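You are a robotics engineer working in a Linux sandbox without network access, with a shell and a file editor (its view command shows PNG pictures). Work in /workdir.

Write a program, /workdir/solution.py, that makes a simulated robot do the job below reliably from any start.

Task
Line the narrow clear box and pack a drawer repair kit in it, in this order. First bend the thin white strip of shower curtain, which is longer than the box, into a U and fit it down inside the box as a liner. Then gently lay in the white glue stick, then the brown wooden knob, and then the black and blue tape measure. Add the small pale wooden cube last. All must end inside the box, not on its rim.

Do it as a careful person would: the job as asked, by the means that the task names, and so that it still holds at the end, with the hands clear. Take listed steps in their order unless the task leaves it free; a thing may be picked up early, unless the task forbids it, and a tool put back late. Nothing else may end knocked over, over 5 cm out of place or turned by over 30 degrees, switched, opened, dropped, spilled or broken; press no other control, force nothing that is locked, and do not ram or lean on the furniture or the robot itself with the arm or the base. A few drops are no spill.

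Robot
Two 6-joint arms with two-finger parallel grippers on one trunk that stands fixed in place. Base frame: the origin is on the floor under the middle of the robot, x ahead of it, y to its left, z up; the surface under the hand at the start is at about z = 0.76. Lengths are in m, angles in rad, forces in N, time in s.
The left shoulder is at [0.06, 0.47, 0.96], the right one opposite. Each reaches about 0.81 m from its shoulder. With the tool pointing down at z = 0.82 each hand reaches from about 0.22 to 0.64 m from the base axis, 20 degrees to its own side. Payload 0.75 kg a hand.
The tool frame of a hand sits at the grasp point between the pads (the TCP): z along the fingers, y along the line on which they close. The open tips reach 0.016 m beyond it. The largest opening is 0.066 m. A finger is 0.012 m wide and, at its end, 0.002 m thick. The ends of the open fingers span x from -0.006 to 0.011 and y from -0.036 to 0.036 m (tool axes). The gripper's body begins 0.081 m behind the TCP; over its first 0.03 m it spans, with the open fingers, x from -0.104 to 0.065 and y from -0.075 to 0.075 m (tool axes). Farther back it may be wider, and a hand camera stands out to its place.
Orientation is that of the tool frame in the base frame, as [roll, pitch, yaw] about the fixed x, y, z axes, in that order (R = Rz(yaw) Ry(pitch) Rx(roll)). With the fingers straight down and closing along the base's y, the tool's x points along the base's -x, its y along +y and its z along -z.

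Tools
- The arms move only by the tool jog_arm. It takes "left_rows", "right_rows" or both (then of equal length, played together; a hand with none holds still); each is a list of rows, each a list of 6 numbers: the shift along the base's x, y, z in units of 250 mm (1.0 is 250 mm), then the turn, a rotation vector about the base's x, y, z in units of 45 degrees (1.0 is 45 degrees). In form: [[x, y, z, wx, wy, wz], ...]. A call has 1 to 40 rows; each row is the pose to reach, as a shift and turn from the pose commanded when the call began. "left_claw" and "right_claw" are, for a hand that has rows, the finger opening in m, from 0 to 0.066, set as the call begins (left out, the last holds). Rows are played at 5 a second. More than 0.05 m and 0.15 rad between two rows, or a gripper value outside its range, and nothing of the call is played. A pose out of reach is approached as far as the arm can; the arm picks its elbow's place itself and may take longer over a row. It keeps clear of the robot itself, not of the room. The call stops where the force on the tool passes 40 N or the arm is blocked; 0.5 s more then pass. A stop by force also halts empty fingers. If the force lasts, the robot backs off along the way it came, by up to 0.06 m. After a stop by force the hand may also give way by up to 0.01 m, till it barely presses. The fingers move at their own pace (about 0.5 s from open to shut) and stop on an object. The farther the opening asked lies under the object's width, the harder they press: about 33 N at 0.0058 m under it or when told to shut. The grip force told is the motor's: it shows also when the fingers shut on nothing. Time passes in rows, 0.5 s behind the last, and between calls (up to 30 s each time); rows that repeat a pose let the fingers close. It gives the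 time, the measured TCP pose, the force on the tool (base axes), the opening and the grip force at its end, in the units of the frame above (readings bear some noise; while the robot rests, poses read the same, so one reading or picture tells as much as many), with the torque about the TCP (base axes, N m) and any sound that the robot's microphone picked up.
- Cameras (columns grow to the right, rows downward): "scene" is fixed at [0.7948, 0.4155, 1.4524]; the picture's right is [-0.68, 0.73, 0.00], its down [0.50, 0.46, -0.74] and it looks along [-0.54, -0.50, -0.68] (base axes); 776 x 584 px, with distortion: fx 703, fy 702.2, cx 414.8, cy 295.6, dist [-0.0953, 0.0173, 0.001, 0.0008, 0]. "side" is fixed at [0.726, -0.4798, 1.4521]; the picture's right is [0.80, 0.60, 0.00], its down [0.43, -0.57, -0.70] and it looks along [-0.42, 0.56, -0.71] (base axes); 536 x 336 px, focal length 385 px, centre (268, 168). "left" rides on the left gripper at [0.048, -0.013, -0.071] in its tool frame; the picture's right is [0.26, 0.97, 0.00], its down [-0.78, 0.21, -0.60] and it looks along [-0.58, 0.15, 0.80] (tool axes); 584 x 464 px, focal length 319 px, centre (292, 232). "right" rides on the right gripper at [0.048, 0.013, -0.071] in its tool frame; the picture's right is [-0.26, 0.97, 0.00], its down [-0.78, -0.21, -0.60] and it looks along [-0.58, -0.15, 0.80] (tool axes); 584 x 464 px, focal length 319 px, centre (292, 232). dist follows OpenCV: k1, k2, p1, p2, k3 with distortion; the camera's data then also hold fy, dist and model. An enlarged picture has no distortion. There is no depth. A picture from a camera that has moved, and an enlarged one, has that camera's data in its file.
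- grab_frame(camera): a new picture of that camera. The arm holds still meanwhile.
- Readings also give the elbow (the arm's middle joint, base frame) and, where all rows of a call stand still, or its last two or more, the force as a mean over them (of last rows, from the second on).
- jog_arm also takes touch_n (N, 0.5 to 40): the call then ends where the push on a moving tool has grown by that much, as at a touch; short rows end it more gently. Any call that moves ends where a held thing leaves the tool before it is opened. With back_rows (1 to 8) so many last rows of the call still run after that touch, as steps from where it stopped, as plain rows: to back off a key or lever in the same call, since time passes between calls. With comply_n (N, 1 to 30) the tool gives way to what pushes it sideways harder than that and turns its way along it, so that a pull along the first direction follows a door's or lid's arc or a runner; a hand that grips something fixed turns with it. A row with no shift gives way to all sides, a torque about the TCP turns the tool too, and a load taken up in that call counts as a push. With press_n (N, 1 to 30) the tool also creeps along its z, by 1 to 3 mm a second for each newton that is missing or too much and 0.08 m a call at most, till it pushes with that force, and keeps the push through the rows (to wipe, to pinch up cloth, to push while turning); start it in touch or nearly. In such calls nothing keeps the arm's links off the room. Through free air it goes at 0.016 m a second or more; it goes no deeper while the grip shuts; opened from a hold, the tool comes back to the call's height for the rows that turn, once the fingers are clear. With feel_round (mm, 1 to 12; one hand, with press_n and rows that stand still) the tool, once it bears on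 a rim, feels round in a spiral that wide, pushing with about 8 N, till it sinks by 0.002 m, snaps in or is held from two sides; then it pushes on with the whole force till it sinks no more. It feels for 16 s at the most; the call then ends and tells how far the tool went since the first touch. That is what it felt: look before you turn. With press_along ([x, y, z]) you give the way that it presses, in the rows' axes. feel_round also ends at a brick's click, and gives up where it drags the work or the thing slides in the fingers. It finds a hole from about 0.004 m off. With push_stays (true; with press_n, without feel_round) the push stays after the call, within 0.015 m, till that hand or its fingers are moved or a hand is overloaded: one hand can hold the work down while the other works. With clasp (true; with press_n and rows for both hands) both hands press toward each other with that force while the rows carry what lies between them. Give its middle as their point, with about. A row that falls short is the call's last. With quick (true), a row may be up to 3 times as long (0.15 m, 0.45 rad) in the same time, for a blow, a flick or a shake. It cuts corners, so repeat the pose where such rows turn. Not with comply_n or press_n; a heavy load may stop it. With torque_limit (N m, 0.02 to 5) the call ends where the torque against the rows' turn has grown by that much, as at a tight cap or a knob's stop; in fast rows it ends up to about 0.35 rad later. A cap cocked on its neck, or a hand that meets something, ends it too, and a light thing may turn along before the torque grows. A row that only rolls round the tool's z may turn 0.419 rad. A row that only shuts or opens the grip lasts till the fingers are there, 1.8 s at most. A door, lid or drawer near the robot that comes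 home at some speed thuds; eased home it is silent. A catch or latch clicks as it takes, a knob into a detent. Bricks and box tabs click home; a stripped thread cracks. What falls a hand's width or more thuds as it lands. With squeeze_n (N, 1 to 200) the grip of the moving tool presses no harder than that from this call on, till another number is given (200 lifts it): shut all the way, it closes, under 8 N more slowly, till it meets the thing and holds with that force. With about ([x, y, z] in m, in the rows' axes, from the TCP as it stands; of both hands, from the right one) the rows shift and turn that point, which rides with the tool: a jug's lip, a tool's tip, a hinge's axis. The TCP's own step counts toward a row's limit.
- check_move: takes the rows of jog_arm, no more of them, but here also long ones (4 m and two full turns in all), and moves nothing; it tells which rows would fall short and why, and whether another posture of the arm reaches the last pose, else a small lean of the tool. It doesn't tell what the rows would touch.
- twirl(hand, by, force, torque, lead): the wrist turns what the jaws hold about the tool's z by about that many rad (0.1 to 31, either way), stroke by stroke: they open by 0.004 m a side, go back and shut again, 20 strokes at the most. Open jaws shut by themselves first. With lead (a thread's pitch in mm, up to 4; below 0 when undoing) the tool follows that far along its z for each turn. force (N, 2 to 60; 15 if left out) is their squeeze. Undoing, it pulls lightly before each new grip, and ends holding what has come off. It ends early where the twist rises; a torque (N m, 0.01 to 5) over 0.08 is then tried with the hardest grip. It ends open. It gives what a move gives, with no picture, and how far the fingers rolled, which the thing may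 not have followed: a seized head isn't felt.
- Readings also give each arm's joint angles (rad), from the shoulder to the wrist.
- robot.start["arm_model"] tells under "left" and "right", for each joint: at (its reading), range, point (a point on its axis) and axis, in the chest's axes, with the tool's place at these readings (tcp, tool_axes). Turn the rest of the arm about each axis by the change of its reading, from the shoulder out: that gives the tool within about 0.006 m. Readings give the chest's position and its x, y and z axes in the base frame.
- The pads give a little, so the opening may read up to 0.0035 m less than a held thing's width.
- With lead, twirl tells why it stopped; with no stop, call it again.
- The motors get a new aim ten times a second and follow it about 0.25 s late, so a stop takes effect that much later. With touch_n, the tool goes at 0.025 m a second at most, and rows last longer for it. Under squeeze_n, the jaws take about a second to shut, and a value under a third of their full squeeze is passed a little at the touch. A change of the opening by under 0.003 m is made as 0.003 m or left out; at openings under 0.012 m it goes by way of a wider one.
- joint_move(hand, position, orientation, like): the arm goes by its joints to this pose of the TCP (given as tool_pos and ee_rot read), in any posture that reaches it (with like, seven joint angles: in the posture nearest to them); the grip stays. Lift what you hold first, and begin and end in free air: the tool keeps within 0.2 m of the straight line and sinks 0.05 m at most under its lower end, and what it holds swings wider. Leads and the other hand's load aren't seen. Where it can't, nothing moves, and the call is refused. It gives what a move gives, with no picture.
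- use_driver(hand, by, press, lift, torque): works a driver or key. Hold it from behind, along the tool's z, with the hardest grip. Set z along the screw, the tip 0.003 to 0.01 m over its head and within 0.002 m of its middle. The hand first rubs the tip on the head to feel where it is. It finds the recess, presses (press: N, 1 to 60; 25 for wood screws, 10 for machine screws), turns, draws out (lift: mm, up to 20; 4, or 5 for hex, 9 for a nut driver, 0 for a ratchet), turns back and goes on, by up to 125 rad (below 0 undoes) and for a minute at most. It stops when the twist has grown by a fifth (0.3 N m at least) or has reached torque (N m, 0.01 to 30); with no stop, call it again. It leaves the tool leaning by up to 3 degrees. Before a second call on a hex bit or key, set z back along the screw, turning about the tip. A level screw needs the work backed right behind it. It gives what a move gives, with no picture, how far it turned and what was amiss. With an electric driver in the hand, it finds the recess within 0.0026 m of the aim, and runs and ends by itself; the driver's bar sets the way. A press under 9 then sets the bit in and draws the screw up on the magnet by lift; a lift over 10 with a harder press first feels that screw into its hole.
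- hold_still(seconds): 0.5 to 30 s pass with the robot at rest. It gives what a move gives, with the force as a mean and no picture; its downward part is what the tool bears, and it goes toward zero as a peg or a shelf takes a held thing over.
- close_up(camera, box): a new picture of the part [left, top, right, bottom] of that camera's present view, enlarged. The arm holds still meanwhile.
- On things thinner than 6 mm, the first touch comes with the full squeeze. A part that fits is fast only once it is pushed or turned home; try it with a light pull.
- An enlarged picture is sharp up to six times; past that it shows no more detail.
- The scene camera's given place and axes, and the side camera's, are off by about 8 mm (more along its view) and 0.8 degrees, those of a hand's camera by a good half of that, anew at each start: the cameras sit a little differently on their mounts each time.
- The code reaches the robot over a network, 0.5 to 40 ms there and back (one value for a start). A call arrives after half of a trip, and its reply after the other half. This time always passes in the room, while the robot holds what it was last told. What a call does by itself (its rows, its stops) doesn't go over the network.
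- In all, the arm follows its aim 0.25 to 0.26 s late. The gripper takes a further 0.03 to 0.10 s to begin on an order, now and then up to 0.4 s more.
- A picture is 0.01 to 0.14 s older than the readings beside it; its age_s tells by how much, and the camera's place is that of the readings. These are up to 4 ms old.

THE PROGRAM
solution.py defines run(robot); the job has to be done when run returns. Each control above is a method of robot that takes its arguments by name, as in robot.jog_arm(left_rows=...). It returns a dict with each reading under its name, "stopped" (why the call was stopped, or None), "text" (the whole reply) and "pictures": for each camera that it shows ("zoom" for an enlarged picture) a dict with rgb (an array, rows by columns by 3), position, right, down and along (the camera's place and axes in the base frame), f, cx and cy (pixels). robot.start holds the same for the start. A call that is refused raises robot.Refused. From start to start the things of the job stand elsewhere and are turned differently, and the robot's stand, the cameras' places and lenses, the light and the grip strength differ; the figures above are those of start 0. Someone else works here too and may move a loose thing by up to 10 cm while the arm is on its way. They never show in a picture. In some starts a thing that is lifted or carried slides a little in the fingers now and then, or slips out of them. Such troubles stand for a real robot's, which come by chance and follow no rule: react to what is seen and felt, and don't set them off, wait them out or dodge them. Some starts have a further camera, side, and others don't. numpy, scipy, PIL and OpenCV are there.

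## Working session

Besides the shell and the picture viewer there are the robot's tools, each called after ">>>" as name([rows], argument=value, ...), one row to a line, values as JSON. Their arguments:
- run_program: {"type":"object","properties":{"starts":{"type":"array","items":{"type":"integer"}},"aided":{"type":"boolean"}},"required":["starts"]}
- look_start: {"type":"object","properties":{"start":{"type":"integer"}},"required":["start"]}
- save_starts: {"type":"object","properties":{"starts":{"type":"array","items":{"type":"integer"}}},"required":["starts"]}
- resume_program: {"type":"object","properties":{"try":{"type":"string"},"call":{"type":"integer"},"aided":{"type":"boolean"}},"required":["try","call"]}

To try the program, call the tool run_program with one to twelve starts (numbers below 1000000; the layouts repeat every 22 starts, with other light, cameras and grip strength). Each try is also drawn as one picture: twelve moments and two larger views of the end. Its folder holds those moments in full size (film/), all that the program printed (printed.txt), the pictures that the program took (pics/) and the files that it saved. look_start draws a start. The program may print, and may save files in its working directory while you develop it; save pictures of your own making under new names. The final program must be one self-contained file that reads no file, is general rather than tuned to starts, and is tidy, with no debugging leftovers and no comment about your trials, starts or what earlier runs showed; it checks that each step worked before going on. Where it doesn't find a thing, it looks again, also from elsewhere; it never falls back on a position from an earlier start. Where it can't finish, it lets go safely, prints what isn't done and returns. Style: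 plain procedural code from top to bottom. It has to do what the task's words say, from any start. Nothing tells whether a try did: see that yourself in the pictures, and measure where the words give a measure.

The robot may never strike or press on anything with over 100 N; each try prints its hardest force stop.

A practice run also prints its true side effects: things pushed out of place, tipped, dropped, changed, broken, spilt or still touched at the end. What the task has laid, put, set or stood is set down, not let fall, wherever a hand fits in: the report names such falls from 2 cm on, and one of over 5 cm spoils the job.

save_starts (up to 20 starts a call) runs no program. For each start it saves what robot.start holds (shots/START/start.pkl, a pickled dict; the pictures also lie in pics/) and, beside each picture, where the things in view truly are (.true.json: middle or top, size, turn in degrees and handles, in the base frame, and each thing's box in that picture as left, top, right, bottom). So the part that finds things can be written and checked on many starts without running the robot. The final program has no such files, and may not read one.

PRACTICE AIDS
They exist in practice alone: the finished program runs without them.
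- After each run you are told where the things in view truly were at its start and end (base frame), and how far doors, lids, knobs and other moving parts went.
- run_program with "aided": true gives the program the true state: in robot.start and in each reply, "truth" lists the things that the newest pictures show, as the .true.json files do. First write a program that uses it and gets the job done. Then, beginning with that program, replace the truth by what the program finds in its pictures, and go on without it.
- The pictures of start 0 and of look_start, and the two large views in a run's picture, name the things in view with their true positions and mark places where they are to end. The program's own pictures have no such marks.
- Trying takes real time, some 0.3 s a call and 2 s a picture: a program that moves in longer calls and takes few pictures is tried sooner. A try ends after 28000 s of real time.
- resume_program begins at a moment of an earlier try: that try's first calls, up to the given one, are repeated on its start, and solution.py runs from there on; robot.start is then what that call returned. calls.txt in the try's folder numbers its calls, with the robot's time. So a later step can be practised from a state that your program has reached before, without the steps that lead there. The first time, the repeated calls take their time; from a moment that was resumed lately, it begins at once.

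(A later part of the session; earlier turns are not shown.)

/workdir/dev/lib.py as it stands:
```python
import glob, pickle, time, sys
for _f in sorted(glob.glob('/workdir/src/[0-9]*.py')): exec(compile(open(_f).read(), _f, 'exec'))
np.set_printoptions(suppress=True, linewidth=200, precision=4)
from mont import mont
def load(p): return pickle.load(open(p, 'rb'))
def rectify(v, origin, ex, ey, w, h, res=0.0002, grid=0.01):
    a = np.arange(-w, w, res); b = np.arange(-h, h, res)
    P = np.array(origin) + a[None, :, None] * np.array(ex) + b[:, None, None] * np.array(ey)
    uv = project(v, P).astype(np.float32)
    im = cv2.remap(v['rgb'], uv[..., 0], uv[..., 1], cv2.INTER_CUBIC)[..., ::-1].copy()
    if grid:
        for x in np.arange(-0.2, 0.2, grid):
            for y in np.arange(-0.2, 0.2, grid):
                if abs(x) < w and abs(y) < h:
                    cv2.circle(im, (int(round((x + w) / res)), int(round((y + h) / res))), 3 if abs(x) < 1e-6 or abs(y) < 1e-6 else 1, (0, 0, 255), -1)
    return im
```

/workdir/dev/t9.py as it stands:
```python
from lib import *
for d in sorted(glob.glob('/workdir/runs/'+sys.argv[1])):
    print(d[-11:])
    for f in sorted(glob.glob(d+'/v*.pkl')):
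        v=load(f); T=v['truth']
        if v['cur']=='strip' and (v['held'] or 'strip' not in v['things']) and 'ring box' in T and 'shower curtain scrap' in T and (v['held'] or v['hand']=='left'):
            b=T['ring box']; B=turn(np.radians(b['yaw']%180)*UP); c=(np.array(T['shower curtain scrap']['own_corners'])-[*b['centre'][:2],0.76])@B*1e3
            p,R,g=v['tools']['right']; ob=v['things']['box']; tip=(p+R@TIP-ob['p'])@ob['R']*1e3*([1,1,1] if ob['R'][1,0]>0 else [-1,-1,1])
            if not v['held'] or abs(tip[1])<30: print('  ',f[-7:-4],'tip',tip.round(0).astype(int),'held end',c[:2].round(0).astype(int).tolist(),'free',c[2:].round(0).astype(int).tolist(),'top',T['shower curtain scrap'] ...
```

>>> run_program(starts=[2,4,8,12,14,16,20,10], aided=true)

```text
start 2: the program ran to its end; ended at 289 s after 197 calls; force stops 0; side effects: none; picture: runs/025_start2/film.png
truly, at the start (base frame, m): shower curtain scrap middle [0.37, -0.2, 0.761], its own corners [[0.264, -0.178, 0.76], [0.268, -0.238, 0.76], [0.476, -0.222, 0.76], [0.472, -0.162, 0.76]], 100% lying open; ring box top [0.407, 0.002, 0.764], turned -97.0 degrees; glue stick middle [0.28, 0.0, 0.774], turned 0.0 degrees; old wooden knob middle [0.307, 0.18, 0.773], turned 177.0 degrees; tape measure middle [0.407, 0.311, 0.793], turned 20.0 degrees; wooden block middle [0.342, -0.266, 0.772], turned 161.0 degrees; ring box middle [0.407, 0.002, 0.79], turned -97.0 degrees; trial board middle [0.28, 0.0, 0.764], turned -90.0 degrees; gem cluster middle [0.524, -0.178, 0.763], turned -15.0 degrees; gem cluster middle [0.552, -0.116, 0.763], turned -70.0 degrees; clear gem middle [0.528, 0.063, 0.767], turned -137.0 degrees; clear gem middle [0.536, 0.088, 0.767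], turned 155.0 degrees; black gem middle [0.532, 0.205, 0.767], turned 67.0 degrees; white dish middle [0.555, 0.075, 0.773], turned -90.0 degrees; clear gem middle [0.549, 0.047, 0.767], turned -8.0 degrees; clear gem middle [0.557, 0.071, 0.767], turned -133.0 degrees
truly, at the end (base frame, m): shower curtain scrap middle [0.389, -0.204, 0.761], its own corners [[0.294, -0.177, 0.76], [0.296, -0.211, 0.767], [0.486, -0.246, 0.76], [0.494, -0.187, 0.76]], 95% lying open; ring box top [0.407, 0.002, 0.764], turned -97.0 degrees; glue stick middle [0.28, 0.0, 0.774], turned 0.0 degrees; old wooden knob middle [0.307, 0.18, 0.773], turned 177.0 degrees; tape measure middle [0.407, 0.311, 0.793], turned 20.0 degrees; wooden block middle [0.342, -0.266, 0.772], turned 161.0 degrees; ring box middle [0.407, 0.002, 0.79], turned -97.0 degrees; orange gem middle [0.53, 0.242, 0.767], turned 91.0 degrees; black gem middle [0.532, 0.205, 0.767], turned 67.0 degrees; black gem middle [0.552, 0.231, 0.767], turned -136.0 degrees; blue dish middle [0.555, 0.225, 0.773], turned -90.0 degrees; blue gem middle [0.563, 0.252, 0.767], turned -90.0 degrees; orange gem middle [0.559, 0.209, 0.767], turned -83.0 degrees; gem cluster middle [0.524, -0.178, 0.763], turned -15.0 degrees; gem cluster middle [0.537, -0.337, 0.763], turned 40.0 degrees; green dish middle [0.555, 0.375, 0.773], turned -90.0 degrees

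start 4: the program ran to its end; ended at 254 s after 176 calls; force stops 0; side effects: curtain scrap is still touched; picture: runs/025_start4/film.png
truly, at the start (base frame, m): shower curtain scrap middle [0.42, -0.25, 0.761], its own corners [[0.313, -0.228, 0.76], [0.318, -0.288, 0.76], [0.526, -0.272, 0.76], [0.522, -0.212, 0.76]], 100% lying open; ring box top [0.45, -0.05, 0.764], turned -90.0 degrees; glue stick middle [0.33, -0.05, 0.774], turned 0.0 degrees; old wooden knob middle [0.356, 0.239, 0.773], turned 145.0 degrees; tape measure middle [0.447, 0.085, 0.793], turned 90.0 degrees; wooden block middle [0.446, -0.483, 0.772], turned -96.0 degrees; ring box middle [0.45, -0.05, 0.79], turned -90.0 degrees; gem cluster middle [0.574, -0.228, 0.763], turned -15.0 degrees; trial board middle [0.33, -0.05, 0.764], turned -90.0 degrees; gem cluster middle [0.602, -0.166, 0.763], turned -70.0 degrees; gem cluster middle [0.587, -0.387, 0.763], turned 40.0 degrees; gem cluster middle [0.612, -0.446, 0.763], turned -82.0 degrees; clear gem middle [0.578, 0.013, 0.767], turned -137.0 degrees; clear gem middle [0.599, -0.003, 0.767], turned -8.0 degrees; clear gem middle [0.607, 0.021, 0.767], turned -133.0 degrees; clear gem middle [0.586, 0.038, 0.767], turned 154.0 degrees
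truly, at the end (base frame, m): shower curtain scrap middle [0.466, 0.036, 0.937], its own corners [[0.416, 0.04, 1.006], [0.467, 0.035, 1.004], [0.493, -0.009, 0.846], [0.467, 0.043, 0.831]], 18% lying open; ring box top [0.45, -0.05, 0.764], turned -90.0 degrees; glue stick middle [0.33, -0.05, 0.774], turned 0.0 degrees; old wooden knob middle [0.356, 0.239, 0.773], turned 145.0 degrees; tape measure middle [0.447, 0.085, 0.793], turned 90.0 degrees; wooden block middle [0.446, -0.483, 0.772], turned -96.0 degrees; ring box middle [0.45, -0.05, 0.79], turned -90.0 degrees; clear gem middle [0.578, 0.013, 0.767], turned -137.0 degrees; clear gem middle [0.586, 0.038, 0.767], turned 154.0 degrees; trial board middle [0.33, -0.05, 0.764], turned -90.0 degrees; clear gem middle [0.599, -0.003, 0.767], turned -8.0 degrees; white dish middle [0.605, 0.025, 0.773], turned -90.0 degrees; clear gem middle [0.607, 0.021, 0.767], turned -133.0 degrees; orange gem middle [0.58, 0.192, 0.767], turned 91.0 degrees; clear gem middle [0.614, 0.043, 0.767], turned -67.0 degrees; black gem middle [0.582, 0.155, 0.767], turned 67.0 degrees
t of the fingers" % state["held"]["name"])
<run_path>.Trouble: the strip slipped out of the fingers

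start 8: the program ran to its end; ended at 153 s after 116 calls; force stops 0; side effects: none; picture: runs/025_start8/film.png
truly, at the start (base frame, m): shower curtain scrap middle [0.37, -0.2, 0.761], its own corners [[0.264, -0.178, 0.76], [0.268, -0.238, 0.76], [0.476, -0.222, 0.76], [0.472, -0.162, 0.76]], 100% lying open; ring box top [0.408, -0.045, 0.764], turned 100.0 degrees; glue stick middle [0.28, 0.0, 0.774], turned 0.0 degrees; old wooden knob middle [0.315, 0.176, 0.773], turned 58.0 degrees; tape measure middle [0.443, 0.179, 0.793], turned -78.0 degrees; wooden block middle [0.354, -0.292, 0.772], turned 98.0 degrees; ring box middle [0.408, -0.045, 0.79], turned 100.0 degrees; trial board middle [0.28, 0.0, 0.764], turned -90.0 degrees; clear gem middle [0.528, 0.063, 0.767], turned -137.0 degrees; clear gem middle [0.536, 0.088, 0.767], turned 155.0 degrees; white dish middle [0.555, 0.075, 0.773], turned -90.0 degrees; clear gem middle [0.549, 0.047, 0.767], turned -8.0 degrees; clear gem middle [0.557, 0.071, 0.767], turned -133.0 degrees; black gem middle [0.532, 0.205, 0.767], turned 67.0 degrees; clear gem middle [0.564, 0.093, 0.767], turned -67.0 degrees; orange gem middle [0.53, 0.242, 0.767], turned 91.0 degrees
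truly, at the end (base frame, m): shower curtain scrap middle [0.381, -0.028, 0.789], its own corners [[0.412, -0.093, 0.764], [0.446, -0.069, 0.764], [0.359, 0.037, 0.77], [0.335, -0.018, 0.766]], 57% lying open; ring box top [0.408, -0.045, 0.764], turned 100.0 degrees; glue stick middle [0.28, 0.0, 0.774], turned 0.0 degrees; old wooden knob middle [0.315, 0.176, 0.773], turned 58.0 degrees; tape measure middle [0.443, 0.179, 0.793], turned -78.0 degrees; wooden block middle [0.354, -0.292, 0.772], turned 98.0 degrees; ring box middle [0.408, -0.045, 0.79], turned 100.0 degrees; orange gem middle [0.53, 0.242, 0.767], turned 91.0 degrees; black gem middle [0.532, 0.205, 0.767], turned 67.0 degrees; black gem middle [0.552, 0.231, 0.767], turned -136.0 degrees; blue dish middle [0.555, 0.225, 0.773], turned -90.0 degrees; gem cluster middle [0.537, -0.337, 0.763], turned 40.0 degrees; orange gem middle [0.559, 0.209, 0.767], turned -83.0 degrees; blue gem middle [0.563, 0.252, 0.767], turned -90.0 degrees; black gem middle [0.579, 0.223, 0.767], turned 165.0 degrees; green dish middle [0.555, 0.375, 0.773], turned -90.0 degrees

start 12: the program ran to its end; ended at 147 s after 111 calls; force stops 0; side effects: none; picture: runs/025_start12/film.png
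truly, at the start (base frame, m): shower curtain scrap middle [0.42, -0.15, 0.761], its own corners [[0.314, -0.128, 0.76], [0.318, -0.188, 0.76], [0.526, -0.172, 0.76], [0.522, -0.112, 0.76]], 100% lying open; ring box top [0.463, 0.02, 0.764], turned 100.0 degrees; glue stick middle [0.33, 0.05, 0.774], turned 0.0 degrees; old wooden knob middle [0.331, 0.224, 0.773], turned -45.0 degrees; tape measure middle [0.412, 0.243, 0.793], turned 69.0 degrees; wooden block middle [0.45, -0.229, 0.772], turned 47.0 degrees; ring box middle [0.463, 0.02, 0.79], turned 100.0 degrees; trial board middle [0.33, 0.05, 0.764], turned -90.0 degrees; gem cluster middle [0.574, -0.128, 0.763], turned -15.0 degrees; gem cluster middle [0.602, -0.066, 0.763], turned -70.0 degrees; gem cluster middle [0.587, -0.287, 0.763], turned 40.0 degrees; clear gem middle [0.578, 0.113, 0.767], turned -137.0 degrees; clear gem middle [0.586, 0.138, 0.767], turned 155.0 degrees; black gem middle [0.582, 0.255, 0.767], turned 67.0 degrees; orange gem middle [0.58, 0.292, 0.767], turned 91.0 degrees; white dish middle [0.605, 0.125, 0.773], turned -90.0 degrees
truly, at the end (base frame, m): shower curtain scrap middle [0.46, 0.021, 0.784], its own corners [[0.458, -0.055, 0.806], [0.485, -0.048, 0.781], [0.478, 0.09, 0.818], [0.423, 0.078, 0.821]], 69% lying open; ring box top [0.463, 0.02, 0.764], turned 100.0 degrees; glue stick middle [0.33, 0.05, 0.774], turned 0.0 degrees; old wooden knob middle [0.331, 0.224, 0.773], turned -45.0 degrees; tape measure middle [0.412, 0.243, 0.793], turned 69.0 degrees; wooden block middle [0.45, -0.229, 0.772], turned 47.0 degrees; ring box middle [0.463, 0.02, 0.79], turned 100.0 degrees; orange gem middle [0.58, 0.292, 0.767], turned 91.0 degrees; black gem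 middle [0.582, 0.255, 0.767], turned 67.0 degrees; black gem middle [0.602, 0.281, 0.767], turned -136.0 degrees; blue dish middle [0.605, 0.275, 0.773], turned -90.0 degrees; orange gem middle [0.609, 0.259, 0.767], turned -83.0 degrees; blue gem middle [0.613, 0.302, 0.767], turned -90.0 degrees; gem cluster middle [0.587, -0.287, 0.763], turned 40.0 degrees; black gem middle [0.629, 0.273, 0.767], turned 165.0 degrees; gem cluster middle [0.574, -0.128, 0.763], turned -15.0 degrees
truly, parts that move: glue gun switch slides from 0 (shut) to 10 (open) mm: 0 at the start, 0 to 0 on the way, 0 at the end

start 14: the program ran to its end; ended at 122 s after 93 calls; force stops 0; side effects: curtain scrap is still touched; picture: runs/025_start14/film.png
truly, at the start (base frame, m): shower curtain scrap middle [0.37, -0.15, 0.761], its own corners [[0.264, -0.128, 0.76], [0.268, -0.188, 0.76], [0.476, -0.172, 0.76], [0.472, -0.112, 0.76]], 100% lying open; ring box top [0.414, 0.043, 0.764], turned -78.0 degrees; glue stick middle [0.28, 0.05, 0.774], turned 0.0 degrees; old wooden knob middle [0.367, 0.25, 0.773], turned 97.0 degrees; tape measure middle [0.36, 0.33, 0.793], turned 142.0 degrees; wooden block middle [0.392, -0.39, 0.772], turned 124.0 degrees; ring box middle [0.414, 0.043, 0.79], turned -78.0 degrees; trial board middle [0.28, 0.05, 0.764], turned -90.0 degrees; gem cluster middle [0.524, -0.128, 0.763], turned -15.0 degrees; gem cluster middle [0.552, -0.066, 0.763], turned -70.0 degrees; gem cluster middle [0.537, -0.287, 0.763], turned 40.0 degrees; clear gem middle [0.528, 0.113, 0.767], turned -137.0 degrees; clear gem middle [0.549, 0.097, 0.767], turned -8.0 degrees; clear gem middle [0.536, 0.138, 0.767], turned 154.0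 degrees; clear gem middle [0.557, 0.121, 0.767], turned -133.0 degrees; white dish middle [0.555, 0.125, 0.773], turned -90.0 degrees
truly, at the end (base frame, m): shower curtain scrap middle [0.403, 0.137, 0.949], its own corners [[0.371, 0.112, 1.017], [0.42, 0.128, 1.0], [0.44, 0.132, 0.851], [0.382, 0.145, 0.847]], 13% lying open; ring box top [0.414, 0.043, 0.764], turned -78.0 degrees; glue stick middle [0.28, 0.05, 0.774], turned 0.0 degrees; old wooden knob middle [0.367, 0.25, 0.773], turned 97.0 degrees; tape measure middle [0.36, 0.33, 0.793], turned 142.0 degrees; wooden block middle [0.392, -0.39, 0.772], turned 124.0 degrees; ring box middle [0.414, 0.043, 0.79], turned -78.0 degrees; clear gem middle [0.528, 0.113, 0.767], turned -137.0 degrees; clear gem middle [0.536, 0.138, 0.767], turned 154.0 degrees; trial board middle [0.28, 0.05, 0.764], turned -90.0 degrees; orange gem middle [0.53, 0.292, 0.767], turned 91.0 degrees; clear gem middle [0.549, 0.097, 0.767], turned -8.0 degrees; white dish middle [0.555, 0.125, 0.773], turned -90.0 degrees; clear gem middle [0.557, 0.121, 0.767], turned -133.0 degrees; black gem middle [0.532, 0.255, 0.767], turned 67.0 degrees; clear gem middle [0.564, 0.143, 0.767], turned -67.0 degrees
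truly, parts that move: glue gun switch slides from 0 (shut) to 10 (open) mm: 0 at the start, 0 to 0 on the way, 0 at the end
t of the fingers" % state["held"]["name"])
<run_path>.Trouble: the strip slipped out of the fingers

start 16: the program ran to its end; ended at 259 s after 171 calls; force stops 0; side effects: none; picture: runs/025_start16/film.png
truly, at the start (base frame, m): shower curtain scrap middle [0.42, -0.15, 0.761], its own corners [[0.314, -0.128, 0.76], [0.318, -0.188, 0.76], [0.526, -0.172, 0.76], [0.522, -0.112, 0.76]], 100% lying open; ring box top [0.464, 0.084, 0.764], turned 84.0 degrees; glue stick middle [0.33, 0.05, 0.774], turned 0.0 degrees; old wooden knob middle [0.356, 0.228, 0.773], turned 144.0 degrees; tape measure middle [0.467, 0.341, 0.793], turned 160.0 degrees; wooden block middle [0.325, -0.266, 0.772], turned 86.0 degrees; ring box middle [0.464, 0.084, 0.79], turned 84.0 degrees; trial board middle [0.33, 0.05, 0.764], turned -90.0 degrees; gem cluster middle [0.574, -0.128, 0.763], turned -15.0 degrees; gem cluster middle [0.602, -0.066, 0.763], turned -70.0 degrees; gem cluster middle [0.587, -0.287, 0.763], turned 40.0 degrees; clear gem middle [0.578, 0.113, 0.767], turned -137.0 degrees; clear gem middle [0.599, 0.097, 0.767], turned -8.0 degrees; clear gem middle [0.586, 0.138, 0.767], turned 155.0 degrees; clear gem middle [0.607, 0.121, 0.767], turned -133.0 degrees; white dish middle [0.605, 0.125, 0.773], turned -90.0 degrees
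truly, at the end (base frame, m): shower curtain scrap middle [0.415, -0.162, 0.762], its own corners [[0.324, -0.129, 0.764], [0.323, -0.172, 0.763], [0.512, -0.205, 0.76], [0.52, -0.145, 0.76]], 94% lying open; ring box top [0.464, 0.084, 0.764], turned 84.0 degrees; glue stick middle [0.33, 0.05, 0.774], turned 0.0 degrees; old wooden knob middle [0.356, 0.228, 0.773], turned 144.0 degrees; tape measure middle [0.467, 0.341, 0.793], turned 160.0 degrees; wooden block middle [0.325, -0.266, 0.772], turned 86.0 degrees; ring box middle [0.464, 0.084, 0.79], turned 84.0 degrees; gem cluster middle [0.574, -0.128, 0.763], turned -15.0 degrees; trial board middle [0.33, 0.05, 0.764], turned -90.0 degrees; gem cluster middle [0.587, -0.287, 0.763], turned 40.0 degrees; gem cluster middle [0.602, -0.066, 0.763], turned -70.0 degrees; gem cluster middle [0.612, -0.345, 0.763], turned -82.0 degrees; orange gem middle [0.58, 0.292, 0.767], turned 91.0 degrees; black gem middle [0.582, 0.255, 0.767], turned 67.0 degrees; green dish middle [0.605, 0.425, 0.773], turned -90.0 degrees; black gem middle [0.602, 0.281, 0.767], turned -136.0 degrees

    raise Trouble("the strip could not be taken")
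<run_path>.Trouble: the strip could not be taken

start 20: the program ran to its end; ended at 243 s after 169 calls; force stops 0; side effects: none; picture: runs/025_start20/film.png
truly, at the start (base frame, m): shower curtain scrap middle [0.42, -0.15, 0.761], its own corners [[0.314, -0.128, 0.76], [0.318, -0.188, 0.76], [0.526, -0.172, 0.76], [0.522, -0.112, 0.76]], 100% lying open; ring box top [0.45, 0.05, 0.764], turned -90.0 degrees; glue stick middle [0.33, 0.05, 0.774], turned 0.0 degrees; old wooden knob middle [0.487, 0.22, 0.773], turned 54.0 degrees; tape measure middle [0.43, 0.337, 0.793], turned -75.0 degrees; wooden block middle [0.352, -0.364, 0.772], turned -122.0 degrees; ring box middle [0.45, 0.05, 0.79], turned -90.0 degrees; trial board middle [0.33, 0.05, 0.764], turned -90.0 degrees; black gem middle [0.582, 0.255, 0.767], turned 67.0 degrees; orange gem middle [0.58, 0.292, 0.767], turned 91.0 degrees; black gem middle [0.602, 0.281, 0.767], turned -136.0 degrees; blue dish middle [0.605, 0.275, 0.773], turned -90.0 degrees; gem cluster middle [0.574, -0.128, 0.763], turned -15.0 degrees; orange gem middle [0.609, 0.259, 0.767], turned -83.0 degrees; clear gem middle [0.586, 0.138, 0.767], turned 155.0 degrees; blue gem middle [0.613, 0.302, 0.767], turned -90.0 degrees
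truly, at the end (base frame, m): shower curtain scrap middle [0.42, -0.15, 0.761], its own corners [[0.314, -0.128, 0.76], [0.318, -0.188, 0.76], [0.526, -0.172, 0.76], [0.522, -0.112, 0.76]], 100% lying open; ring box top [0.45, 0.05, 0.764], turned -90.0 degrees; glue stick middle [0.33, 0.05, 0.774], turned 0.0 degrees; old wooden knob middle [0.487, 0.22, 0.773], turned 54.0 degrees; tape measure middle [0.43, 0.337, 0.793], turned -75.0 degrees; wooden block middle [0.352, -0.364, 0.772], turned -122.0 degrees; ring box middle [0.45, 0.05, 0.79], turned -90.0 degrees; trial board middle [0.33, 0.05, 0.764], turned -90.0 degrees; gem cluster middle [0.574, -0.128, 0.763], turned -15.0 degrees; gem cluster middle [0.587, -0.287, 0.763], turned 40.0 degrees; gem cluster middle [0.602, -0.066, 0.763], turned -70.0 degrees; gem cluster middle [0.612, -0.345, 0.763], turned -82.0 degrees; orange gem middle [0.58, 0.292, 0.767], turned 91.0 degrees; black gem middle [0.582, 0.255, 0.767], turned 67.0 degrees; green dish middle [0.605, 0.425, 0.773], turned -90.0 degrees; black gem middle [0.602, 0.281, 0.767], turned -136.0 degrees
truly, parts that move: glue gun switch slides from 0 (shut) to 10 (open) mm: 0 at the start, 0 to 0 on the way, 0 at the end

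    raise Trouble("the strip could not be taken")
<run_path>.Trouble: the strip could not be taken

start 10: the program ran to its end; ended at 227 s after 163 calls; force stops 1, the hardest at 40 N; side effects: none; picture: runs/025_start10/film.png
truly, at the start (base frame, m): shower curtain scrap middle [0.37, -0.2, 0.761], its own corners [[0.264, -0.178, 0.76], [0.268, -0.238, 0.76], [0.476, -0.222, 0.76], [0.472, -0.162, 0.76]], 100% lying open; ring box top [0.415, -0.02, 0.764], turned -76.0 degrees; glue stick middle [0.28, 0.0, 0.774], turned 0.0 degrees; old wooden knob middle [0.333, 0.202, 0.773], turned -175.0 degrees; tape measure middle [0.332, 0.273, 0.793], turned 48.0 degrees; wooden block middle [0.274, -0.264, 0.772], turned 139.0 degrees; ring box middle [0.415, -0.02, 0.79], turned -76.0 degrees; trial board middle [0.28, 0.0, 0.764], turned -90.0 degrees; black gem middle [0.532, 0.205, 0.767], turned 67.0 degrees; orange gem middle [0.53, 0.242, 0.767], turned 91.0 degrees; clear gem middle [0.536, 0.088, 0.767], turned 154.0 degrees; blue dish middle [0.555, 0.225, 0.773], turned -90.0 degrees; black gem middle [0.552, 0.231, 0.767], turned -136.0 degrees; orange gem middle [0.559, 0.209, 0.767], turned -83.0 degrees; clear gem middle [0.528, 0.063, 0.767], turned -137.0 degrees; gem cluster middle [0.524, -0.178, 0.763], turned -15.0 degrees
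truly, at the end (base frame, m): shower curtain scrap middle [0.421, -0.033, 0.778], its own corners [[0.416, -0.093, 0.789], [0.456, -0.071, 0.781], [0.429, 0.044, 0.788], [0.377, 0.037, 0.783]], 65% lying open; ring box top [0.415, -0.02, 0.764], turned -76.0 degrees; glue stick middle [0.28, 0.0, 0.774], turned 0.0 degrees; old wooden knob middle [0.333, 0.202, 0.773], turned -175.0 degrees; tape measure middle [0.332, 0.273, 0.793], turned 48.0 degrees; wooden block middle [0.274, -0.264, 0.772], turned 139.0 degrees; ring box middle [0.415, -0.02, 0.79], turned -76.0 degrees; gem cluster middle [0.552, -0.116, 0.763], turned -70.0 degrees; clear gem middle [0.528, 0.063, 0.767], turned -137.0 degrees; clear gem middle [0.549, 0.047, 0.767], turned -8.0 degrees; gem cluster middle [0.524, -0.178, 0.763], turned -15.0 degrees; clear gem middle [0.557, 0.071, 0.767], turned -133.0 degrees; white dish middle [0.555, 0.075, 0.773], turned -90.0 degrees; clear gem middle [0.536, 0.088, 0.767], turned 154.0 degrees; trial board middle [0.28, 0.0, 0.764], turned -90.0 degrees; clear gem middle [0.564, 0.093, 0.767], turned -67.0 degrees
ts limit at 40 N (the readings are from after the stop); the commanded pose is now the measured one
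```

```bash
cd /workdir; for s in 2 4 8 10 12 14 16 20; do echo == $s; grep -E -B1 -A2 "grip r 0.0000|grip l 0.0000" runs/025_start$s/log.txt | grep -E "move|grip . 0.0000" | cut -c1-110; grep -E "PLAN_LINER ->|STOP" runs/025_start$s/log.txt | cut -c1-100| tr '\n' ' '; echo; done
```

```text
== 2
  move r [ 0.283 -0.204 -0.007] err [3.8 2.6 8.4] 1.5 F [-1. -2. 19.] gap 0.0199 #83 
  grip r 0.0000 gap 0.0 #84
  move r [ 0.303 -0.203  0.065] err [0.3 1.7 0.4] 0.7 F [ -2.   1. -10.] gap 0.0 #85 
  move r [ 0.294 -0.202 -0.007] err [2.4 2.9 8.3] 1.3 F [-4. -4. 25.] gap 0.0201 #111 
  grip r 0.0000 gap 0.0 #112
  move r [ 0.314 -0.201  0.065] err [ 0.7  1.6 -0.1] 0.8 F [-2. -0. -8.] gap 0.0 #113 
  move r [ 0.297 -0.199 -0.007] err [1.6 1.3 8.4] 1.1 F [-2. -4. 20.] gap 0.0196 #139 
  grip r 0.0000 gap 0.0009 #140
  move r [ 0.317 -0.198  0.065] err [ -8.6   1.  -22.9] 1.1 F [-1. -2.  0.] gap 0.0 #141 stopped in row 4 (rig
  move r [ 0.314 -0.197 -0.007] err [4.8 3.1 8. ] 1.1 F [-3. -4. 22.] gap 0.0201 #167 
  grip r 0.0000 gap 0.0014 #168
  move r [ 0.334 -0.198  0.065] err [ 3.   1.6 -0.5] 0.1 F [-1. -0. -8.] gap 0.0009 #169 
  move r [ 0.394 -0.2    0.26 ] err [ 1.2  4.5 -3.9] 0.7 F [-13.  -9.  -7.] gap 0.0009 #170 
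PLAN_LINER -> ('right', 1, 1, 0.0) PLAN_LINER -> ('right', 1, 1, 0.0) PLAN_LINER -> ('right', 1, 1, 0.0) STOP call 141 stopped in row 4 (right hand): the held thing left the tool; the commanded pose is now PLAN_LINER -> ('right', -1, 1, 0.0) 
== 4
  move r [ 0.337 -0.259 -0.007] err [ 3.2  2.8 10.8] 1.4 F [-0. -2. 27.] gap 0.0204 #84 
  grip r 0.0000 gap 0.0 #85
  move r [ 0.357 -0.258  0.065] err [1.5 1.7 0.6] 0.4 F [-1.  1. -9.] gap 0.0 #86 
  move r [ 0.348 -0.256 -0.007] err [ 3.1  2.3 10.3] 1.3 F [ 2.  2. 25.] gap 0.0207 #113 
  grip r 0.0000 gap 0.0 #114
  move r [ 0.368 -0.255  0.065] err [1.6 1.2 1.9] 0.5 F [-0.  0. -8.] gap 0.0 #115 
  move r [ 0.362 -0.254 -0.007] err [ 3.   1.7 10.3] 1.1 F [-4. -5. 26.] gap 0.0204 #141 
  grip r 0.0000 gap 0.0 #142
  move r [ 0.382 -0.253  0.065] err [-0.1  1.9 -0.6] 0.3 F [-0.  1. -8.] gap 0.0 #143 
  move r [ 0.373 -0.251 -0.007] err [ 5.3  2.9 10.3] 1.2 F [-9. -7. 21.] gap 0.0204 #169 
  grip r 0.0000 gap 0.0012 #170
  move r [ 0.393 -0.25   0.065] err [2.5 1.  0.4] 0.3 F [-0.  1. -8.] gap 0.0012 #171 
  move r [ 0.453 -0.247  0.26 ] err [ 2.5  2.8 -4.8] 0.8 F [-15.  -7.  -6.] gap 0.0009 #172 
PLAN_LINER -> ('right', 1, 1, 0.0) PLAN_LINER -> ('right', 1, 1, 0.0) PLAN_LINER -> ('right', 1, 1, 0.0) PLAN_LINER -> ('right', 1, 1, 0.0) 
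== 8
  move r [ 0.285 -0.212 -0.007] err [0.6 1.6 7.6] 1.0 F [-3. -3. 23.] gap 0.0203 #83 
  grip r 0.0000 gap 0.002 #84
  move r [ 0.305 -0.211  0.065] err [-0.1  1.9  0.2] 0.4 F [-1.  0. -9.] gap 0.0016 #85 
  move r [ 0.365 -0.207  0.26 ] err [ 2.1  2.8 -4.2] 0.8 F [-10.  -8.  -6.] gap 0.0016 #86 
PLAN_LINER -> ('right', 1, 1, 0.0) 
== 10
  move r [ 0.289 -0.21  -0.007] err [1.1 2.9 8. ] 0.7 F [ 0. -2. 22.] gap 0.0202 #83 
  grip r 0.0000 gap 0.0 #84
  move r [ 0.309 -0.209  0.065] err [ -5.9   1.5 -24. ] 0.8 F [2. 3. 1.] gap 0.0 #85 stopped in row 4 (right h
  move r [ 0.298 -0.206 -0.007] err [1.8 1.  8. ] 0.7 F [-10.  -9.  25.] gap 0.0205 #133 
  grip r 0.0000 gap 0.0016 #134
  move r [ 0.318 -0.206  0.065] err [-1.6  0.1 -2.3] 0.2 F [ -4.  -1. -11.] gap 0.0016 #135 
  move r [ 0.378 -0.205  0.26 ] err [ 5.   1.3 -5.6] 0.4 F [-16. -10.  -8.] gap 0.0016 #136 
PLAN_LINER -> ('right', 1, 1, 0.0) STOP call 85 stopped in row 4 (right hand): the held thing left the tool; the commanded pose is now  PLAN_LINER -> ('right', 1, 1, 0.0) PLAN_LINER -> ('right', 1, 1, 0.0) STOP call 163 stopped in row 3 (right hand): the force on the tool passed its limit at 40 N (the rea 
== 12
  move r [ 0.337 -0.157 -0.007] err [2.4 1.6 8.6] 1.1 F [-2. -3. 19.] gap 0.0198 #83 
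  grip r 0.0000 gap 0.0015 #84
  move r [ 0.357 -0.156  0.065] err [ 0.1  0.9 -0.9] 0.3 F [-2. -1. -9.] gap 0.0015 #85 
  move r [ 0.417 -0.151  0.26 ] err [ 2.9  3.  -5.1] 0.7 F [-17. -14.  -9.] gap 0.0015 #86 
PLAN_LINER -> ('right', 1, 1, 0.0) 
== 14
  move r [ 0.288 -0.154 -0.007] err [2.  1.9 8. ] 0.9 F [ 1. -1. 21.] gap 0.0201 #85 
  grip r 0.0000 gap 0.0024 #86
  move r [ 0.308 -0.153  0.065] err [-0.   1.5 -1.4] 0.4 F [-3. -1. -8.] gap 0.0009 #87 
  move r [ 0.368 -0.148  0.26 ] err [ 2.3  3.4 -5.1] 0.7 F [-12. -13.  -7.] gap 0.0009 #88 
PLAN_LINER -> ('right', 1, 1, 0.0) 
== 16
  move r [ 0.339 -0.155 -0.007] err [1.9 2.7 8.7] 1.1 F [-3. -3. 20.] gap 0.0202 #83 
  grip r 0.0000 gap 0.0 #84
  move r [ 0.359 -0.153  0.065] err [ 1.4  1.3 -2.1] 0.2 F [ -1.  -0. -10.] gap 0.0 #85 
  move r [ 0.349 -0.153 -0.007] err [1.6 1.9 8.9] 0.9 F [-0. -0. 20.] gap 0.0204 #111 
  grip r 0.0000 gap 0.0 #112
  move r [ 0.369 -0.153  0.065] err [-0.7 -0.4 -2.8] 0.2 F [-2. -1. -9.] gap 0.0 #113 
PLAN_LINER -> ('right', 1, 1, 0.0) PLAN_LINER -> ('right', -1, 1, 0.0) PLAN_LINER -> ('right', -1, 1, 0.0) PLAN_LINER -> ('right', -1, 1, 0.0) 
== 20
PLAN_LINER -> ('right', 1, 1, 0.0) PLAN_LINER -> ('right', 1, 1, 0.0) PLAN_LINER -> ('right', 1, 1, 0.0) PLAN_LINER -> ('right', 1, 1, 0.0) 
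```

```bash
cd /workdir/dev; python3 t9.py '025*' | cut -c1-170; for s in 1 2 4 8 16; do grep -E -B1 -A2 "grip r 0.0000" ../runs/024_start$s/log.txt | head -4 | cut -c1-110; done
```

```text
025_start10
   014 tip [ 90   0 260] held end [[82, 14, 235], [86, -31, 240]] free [[96, -46, 103], [104, 14, 99]] top 1.022
   015 tip [-11   3  91] held end [[-33, 16, 75], [-21, -27, 75]] free [[96, -36, 4], [103, 24, 6]] top 0.856
   016 tip [-41   0  68] held end [[-58, 18, 51], [-52, -27, 54]] free [[61, -28, 30], [62, 26, 26]] top 0.833
   018 tip [-43   0 154] held end [[-71, 17, 29], [-59, -27, 21]] free [[59, -29, 28], [64, 23, 23]] top 0.81
025_start12
   003 tip [ 89   1 259] held end [[79, 22, 243], [89, -14, 231]] free [[104, -36, 83], [100, 24, 80]] top 1.018
   004 tip [-9 -1 91] held end [[-22, 15, 75], [-15, -15, 64]] free [[80, -24, 0], [68, 35, 0]] top 0.852
   005 tip [-41   0  69] held end [[-56, 21, 56], [-47, -10, 41]] free [[109, -19, 25], [103, 41, 24]] top 0.83
   007 tip [-131    0  158] held end [[-73, 18, 46], [-71, -10, 21]] free [[66, -27, 58], [64, 29, 61]] top 0.821
025_start14
025_start16
/025_start2
   021 tip [ 91   0 262] held end [[-191, 90, 0], [-225, 84, 7]] free [[-237, -109, 0], [-177, -109, 0]] top 0.773
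   022 tip [-11   1  91] held end [[-191, 90, 0], [-225, 84, 7]] free [[-237, -109, 0], [-177, -109, 0]] top 0.773
   023 tip [-39  -1  70] held end [[-191, 90, 0], [-225, 84, 7]] free [[-237, -109, 0], [-177, -109, 0]] top 0.773
   025 tip [-44   1 150] held end [[-191, 90, 0], [-225, 84, 7]] free [[-237, -109, 0], [-177, -109, 0]] top 0.773
025_start20
/025_start4
/025_start8
   003 tip [ 90   0 260] held end [[82, 19, 241], [74, -19, 250]] free [[101, -29, 85], [95, 30, 84]] top 1.024
   004 tip [-11   2  90] held end [[-26, 20, 75], [-23, -21, 79]] free [[92, -6, 3], [51, 36, 0]] top 0.852
   005 tip [-40   0  70] held end [[-58, 21, 62], [-51, -21, 56]] free [[78, 9, 6], [44, 58, 0]] top 0.838
   007 tip [-45   1 150] held end [[-48, 4, 4], [-30, -33, 4]] free [[89, 34, 10], [39, 67, 6]] top 0.824
  move r [ 0.286 -0.211 -0.005] err [ 0.1 -0.4  8.2] 0.5 F [-4. -2. 23.] gap 0.0203 #83 
  grip r 0.0000 gap 0.0022 #84
  move r [ 0.306 -0.209  0.067] err [-0.9 -0.4 -2.7] 0.5 F [-1. -0. -9.] gap 0.0016 #85 
  move r [ 0.366 -0.205  0.262] err [ 2.1  3.7 -3. ] 0.5 F [-13. -13.  -7.] gap 0.0016 #86 
  move r [ 0.283 -0.203 -0.005] err [1.5 0.6 8.2] 0.7 F [ -7. -10.  23.] gap 0.0201 #85 
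  grip r 0.0000 gap 0.0024 #86
  move r [ 0.303 -0.202  0.067] err [ 0.3  1.3 -0.8] 0.0 F [-2.  0. -8.] gap 0.0015 #87 
  move r [ 0.363 -0.197  0.262] err [ 0.9  2.7 -4.6] 0.5 F [-10. -13.  -6.] gap 0.0015 #88 
  move r [ 0.338 -0.259 -0.005] err [2.5 1.7 9.6] 1.0 F [-9. -8. 24.] gap 0.0201 #83 
  grip r 0.0000 gap 0.0018 #84
  move r [ 0.358 -0.257  0.067] err [ 1.   0.8 -0.7] 0.3 F [-1. -0. -8.] gap 0.0015 #85 
  move r [ 0.418 -0.252  0.262] err [ 3.5  4.1 -3.7] 0.5 F [-12. -10.  -5.] gap 0.0015 #86 
  move r [ 0.285 -0.212 -0.005] err [ 1.  -0.3  7.2] 0.2 F [ 0.  2. 22.] gap 0.0203 #83 
  grip r 0.0000 gap 0.0027 #84
  move r [ 0.305 -0.21   0.067] err [ 0.8  1.1 -0.4] 0.1 F [-0. -0. -8.] gap 0.0016 #85 
  move r [ 0.365 -0.207  0.262] err [ 2.1  3.1 -3.2] 0.2 F [-11. -12.  -6.] gap 0.0016 #86 
  move r [ 0.339 -0.154 -0.005] err [ 1.2 -0.   8.7] 0.9 F [-2. -2. 18.] gap 0.0199 #83 
  grip r 0.0000 gap 0.0024 #84
  move r [ 0.359 -0.152  0.067] err [ 1.  -1.5 -3.5] 0.8 F [-1. -1. -9.] gap 0.0017 #85 
  move r [ 0.419 -0.147  0.262] err [ 4.9  5.6 -1.2] 0.4 F [-3. -1.  2.] gap 0.0017 #86 
```

```bash
cd /workdir/dev; python3 t9.py '024*' | cut -c1-150; grep -E "fit|find|TROUBLE" ../runs/025_start20/log.txt | cut -c1-130 | head -20
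```

```text
/024_start1
   003 tip [ 91   0 261] held end [[91, 30, 252], [84, -5, 230]] free [[102, -28, 85], [104, 32, 85]] top 1.025
   004 tip [-11   1  91] held end [[-16, 32, 84], [-25, -1, 63]] free [[71, -29, 0], [76, 31, 0]] top 0.859
   005 tip [-40   1  70] held end [[-46, 31, 65], [-58, -4, 43]] free [[103, -35, 15], [104, 25, 15]] top 0.839
   007 tip [-44  -1 150] held end [[-60, 30, 44], [-71, -7, 18]] free [[63, -30, 64], [67, 26, 59]] top 0.824
024_start12
   014 tip [ 91  -1 264] held end [[82, 24, 256], [80, -13, 239]] free [[103, -43, 99], [101, 18, 94]] top 1.03
   020 tip [ 89   0 262] held end [[83, 24, 254], [81, -13, 237]] free [[101, -42, 97], [99, 17, 93]] top 1.029
   026 tip [ 89   0 261] held end [[82, 24, 254], [80, -12, 236]] free [[101, -41, 96], [99, 19, 92]] top 1.028
024_start16
   003 tip [ 89   1 260] held end [[88, 18, 236], [75, -17, 235]] free [[83, -43, 95], [108, 11, 90]] top 1.022
   004 tip [-11   1  92] held end [[-28, 22, 73], [-40, -14, 89]] free [[36, -47, 0], [84, -10, 1]] top 0.868
   005 tip [-40   0  70] held end [[-61, 18, 51], [-71, -17, 72]] free [[42, -60, 0], [86, -21, 13]] top 0.847
   007 tip [-189   -2  176] held end [[-43, 34, 15], [-64, -1, 6]] free [[41, -80, 16], [90, -46, 26]] top 0.826
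/024_start2
   003 tip [ 90  -2 263] held end [[86, 29, 254], [72, -3, 239]] free [[96, -33, 89], [100, 27, 88]] top 1.026
   004 tip [-11   1  91] held end [[-19, 30, 83], [-31, -2, 66]] free [[71, -29, 0], [83, 31, 0]] top 0.858
   005 tip [-40   0  71] held end [[-47, 29, 67], [-62, -4, 49]] free [[106, -37, 25], [105, 23, 23]] top 0.842
   007 tip [-44   1 148] held end [[-58, 32, 46], [-70, -1, 15]] free [[62, -32, 62], [69, 25, 57]] top 0.822
/024_start4
   003 tip [ 90   1 262] held end [[80, 23, 242], [85, -19, 234]] free [[94, -46, 96], [104, 12, 89]] top 1.022
   004 tip [-11   2  91] held end [[-25, 24, 72], [-23, -18, 67]] free [[84, -51, 0], [91, 9, 0]] top 0.853
   005 tip [-41  -2  69] held end [[-56, 19, 52], [-56, -21, 47]] free [[100, -40, 21], [99, 20, 21]] top 0.832
   007 tip [-45   0 150] held end [[-73, 19, 54], [-68, -20, 26]] free [[61, -29, 45], [64, 26, 44]] top 0.815
/024_start8
   003 tip [ 90   1 263] held end [[84, 16, 239], [90, -22, 240]] free [[88, -55, 103], [104, 1, 92]] top 1.026
   004 tip [-12   3  90] held end [[-19, 15, 64], [-23, -19, 70]] free [[71, -45, 0], [86, 13, 0]] top 0.856
   005 tip [-41   0  69] held end [[-48, 11, 45], [-48, -23, 50]] free [[107, -40, 25], [107, 20, 25]] top 0.836
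   007 tip [-43   1 150] held end [[-71, 17, 29], [-59, -28, 25]] free [[61, -29, 45], [66, 26, 46]] top 0.811
find box 24 (array([0.4461, 0.0521, 0.759 ]), np.float64(90.3), np.float64(0.92), np.float64(10.5))
find strip 24 (array([ 0.4164, -0.15  ,  0.759 ]), np.float64(4.9), np.float64(0.83), np.float64(8.2))
find stick 24 (array([0.3253, 0.0504, 0.768 ]), np.float64(90.3), np.float64(0.82), np.float64(7.7))
find knob 24 (array([0.4822, 0.2222, 0.759 ]), np.float64(57.3), np.float64(0.86), np.float64(12.3))
find tape 24 (array([0.4264, 0.3391, 0.759 ]), np.float64(104.6), np.float64(0.77), np.float64(7.2))
find cube 24 (array([ 0.351, -0.365,  0.759]), np.float64(149.0), np.float64(0.84), np.float64(5.7))
  fit strip [1] [ 0.4164 -0.1508  0.759 ] y4.3 moved [ 0.  -0.8  0. ] clear 0.81 seen 0.48
  fit strip [2] [ 0.4168 -0.1499  0.759 ] y4.9 moved [0.4 0.9 0. ] clear 0.81 seen 0.25
find strip 4 (array([ 0.4172, -0.1494,  0.759 ]), np.float64(4.7), np.float64(0.89), np.float64(3.7))
  fit strip [7] [ 0.4172 -0.1508  0.759 ] y4.4 moved [ 0.  -1.4  0. ] clear 0.85 seen 0.49
  fit strip [8] [ 0.4172 -0.1499  0.759 ] y5.0 moved [0.  0.9 0. ] clear 0.81 seen 0.25
find strip 4 (array([ 0.4168, -0.15  ,  0.759 ]), np.float64(5.0), np.float64(0.89), np.float64(3.7))
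  fit strip [13] [ 0.4168 -0.15    0.759 ] y5.0 moved [0. 0. 0.] clear 0.81 seen 0.47
  fit strip [14] [ 0.4168 -0.15    0.759 ] y5.0 moved [0. 0. 0.] clear 0.82 seen 0.25
find strip 4 (array([ 0.4171, -0.1493,  0.759 ]), np.float64(4.7), np.float64(0.89), np.float64(3.7))
  fit strip [19] [ 0.4163 -0.1505  0.759 ] y4.7 moved [-0.8 -1.2  0. ] clear 0.83 seen 0.49
  fit strip [20] [ 0.4171 -0.1497  0.759 ] y5.0 moved [0.8 0.8 0. ] clear 0.81 seen 0.26
find strip 4 (array([ 0.4167, -0.1501,  0.759 ]), np.float64(4.9), np.float64(0.89), np.float64(3.7))
```

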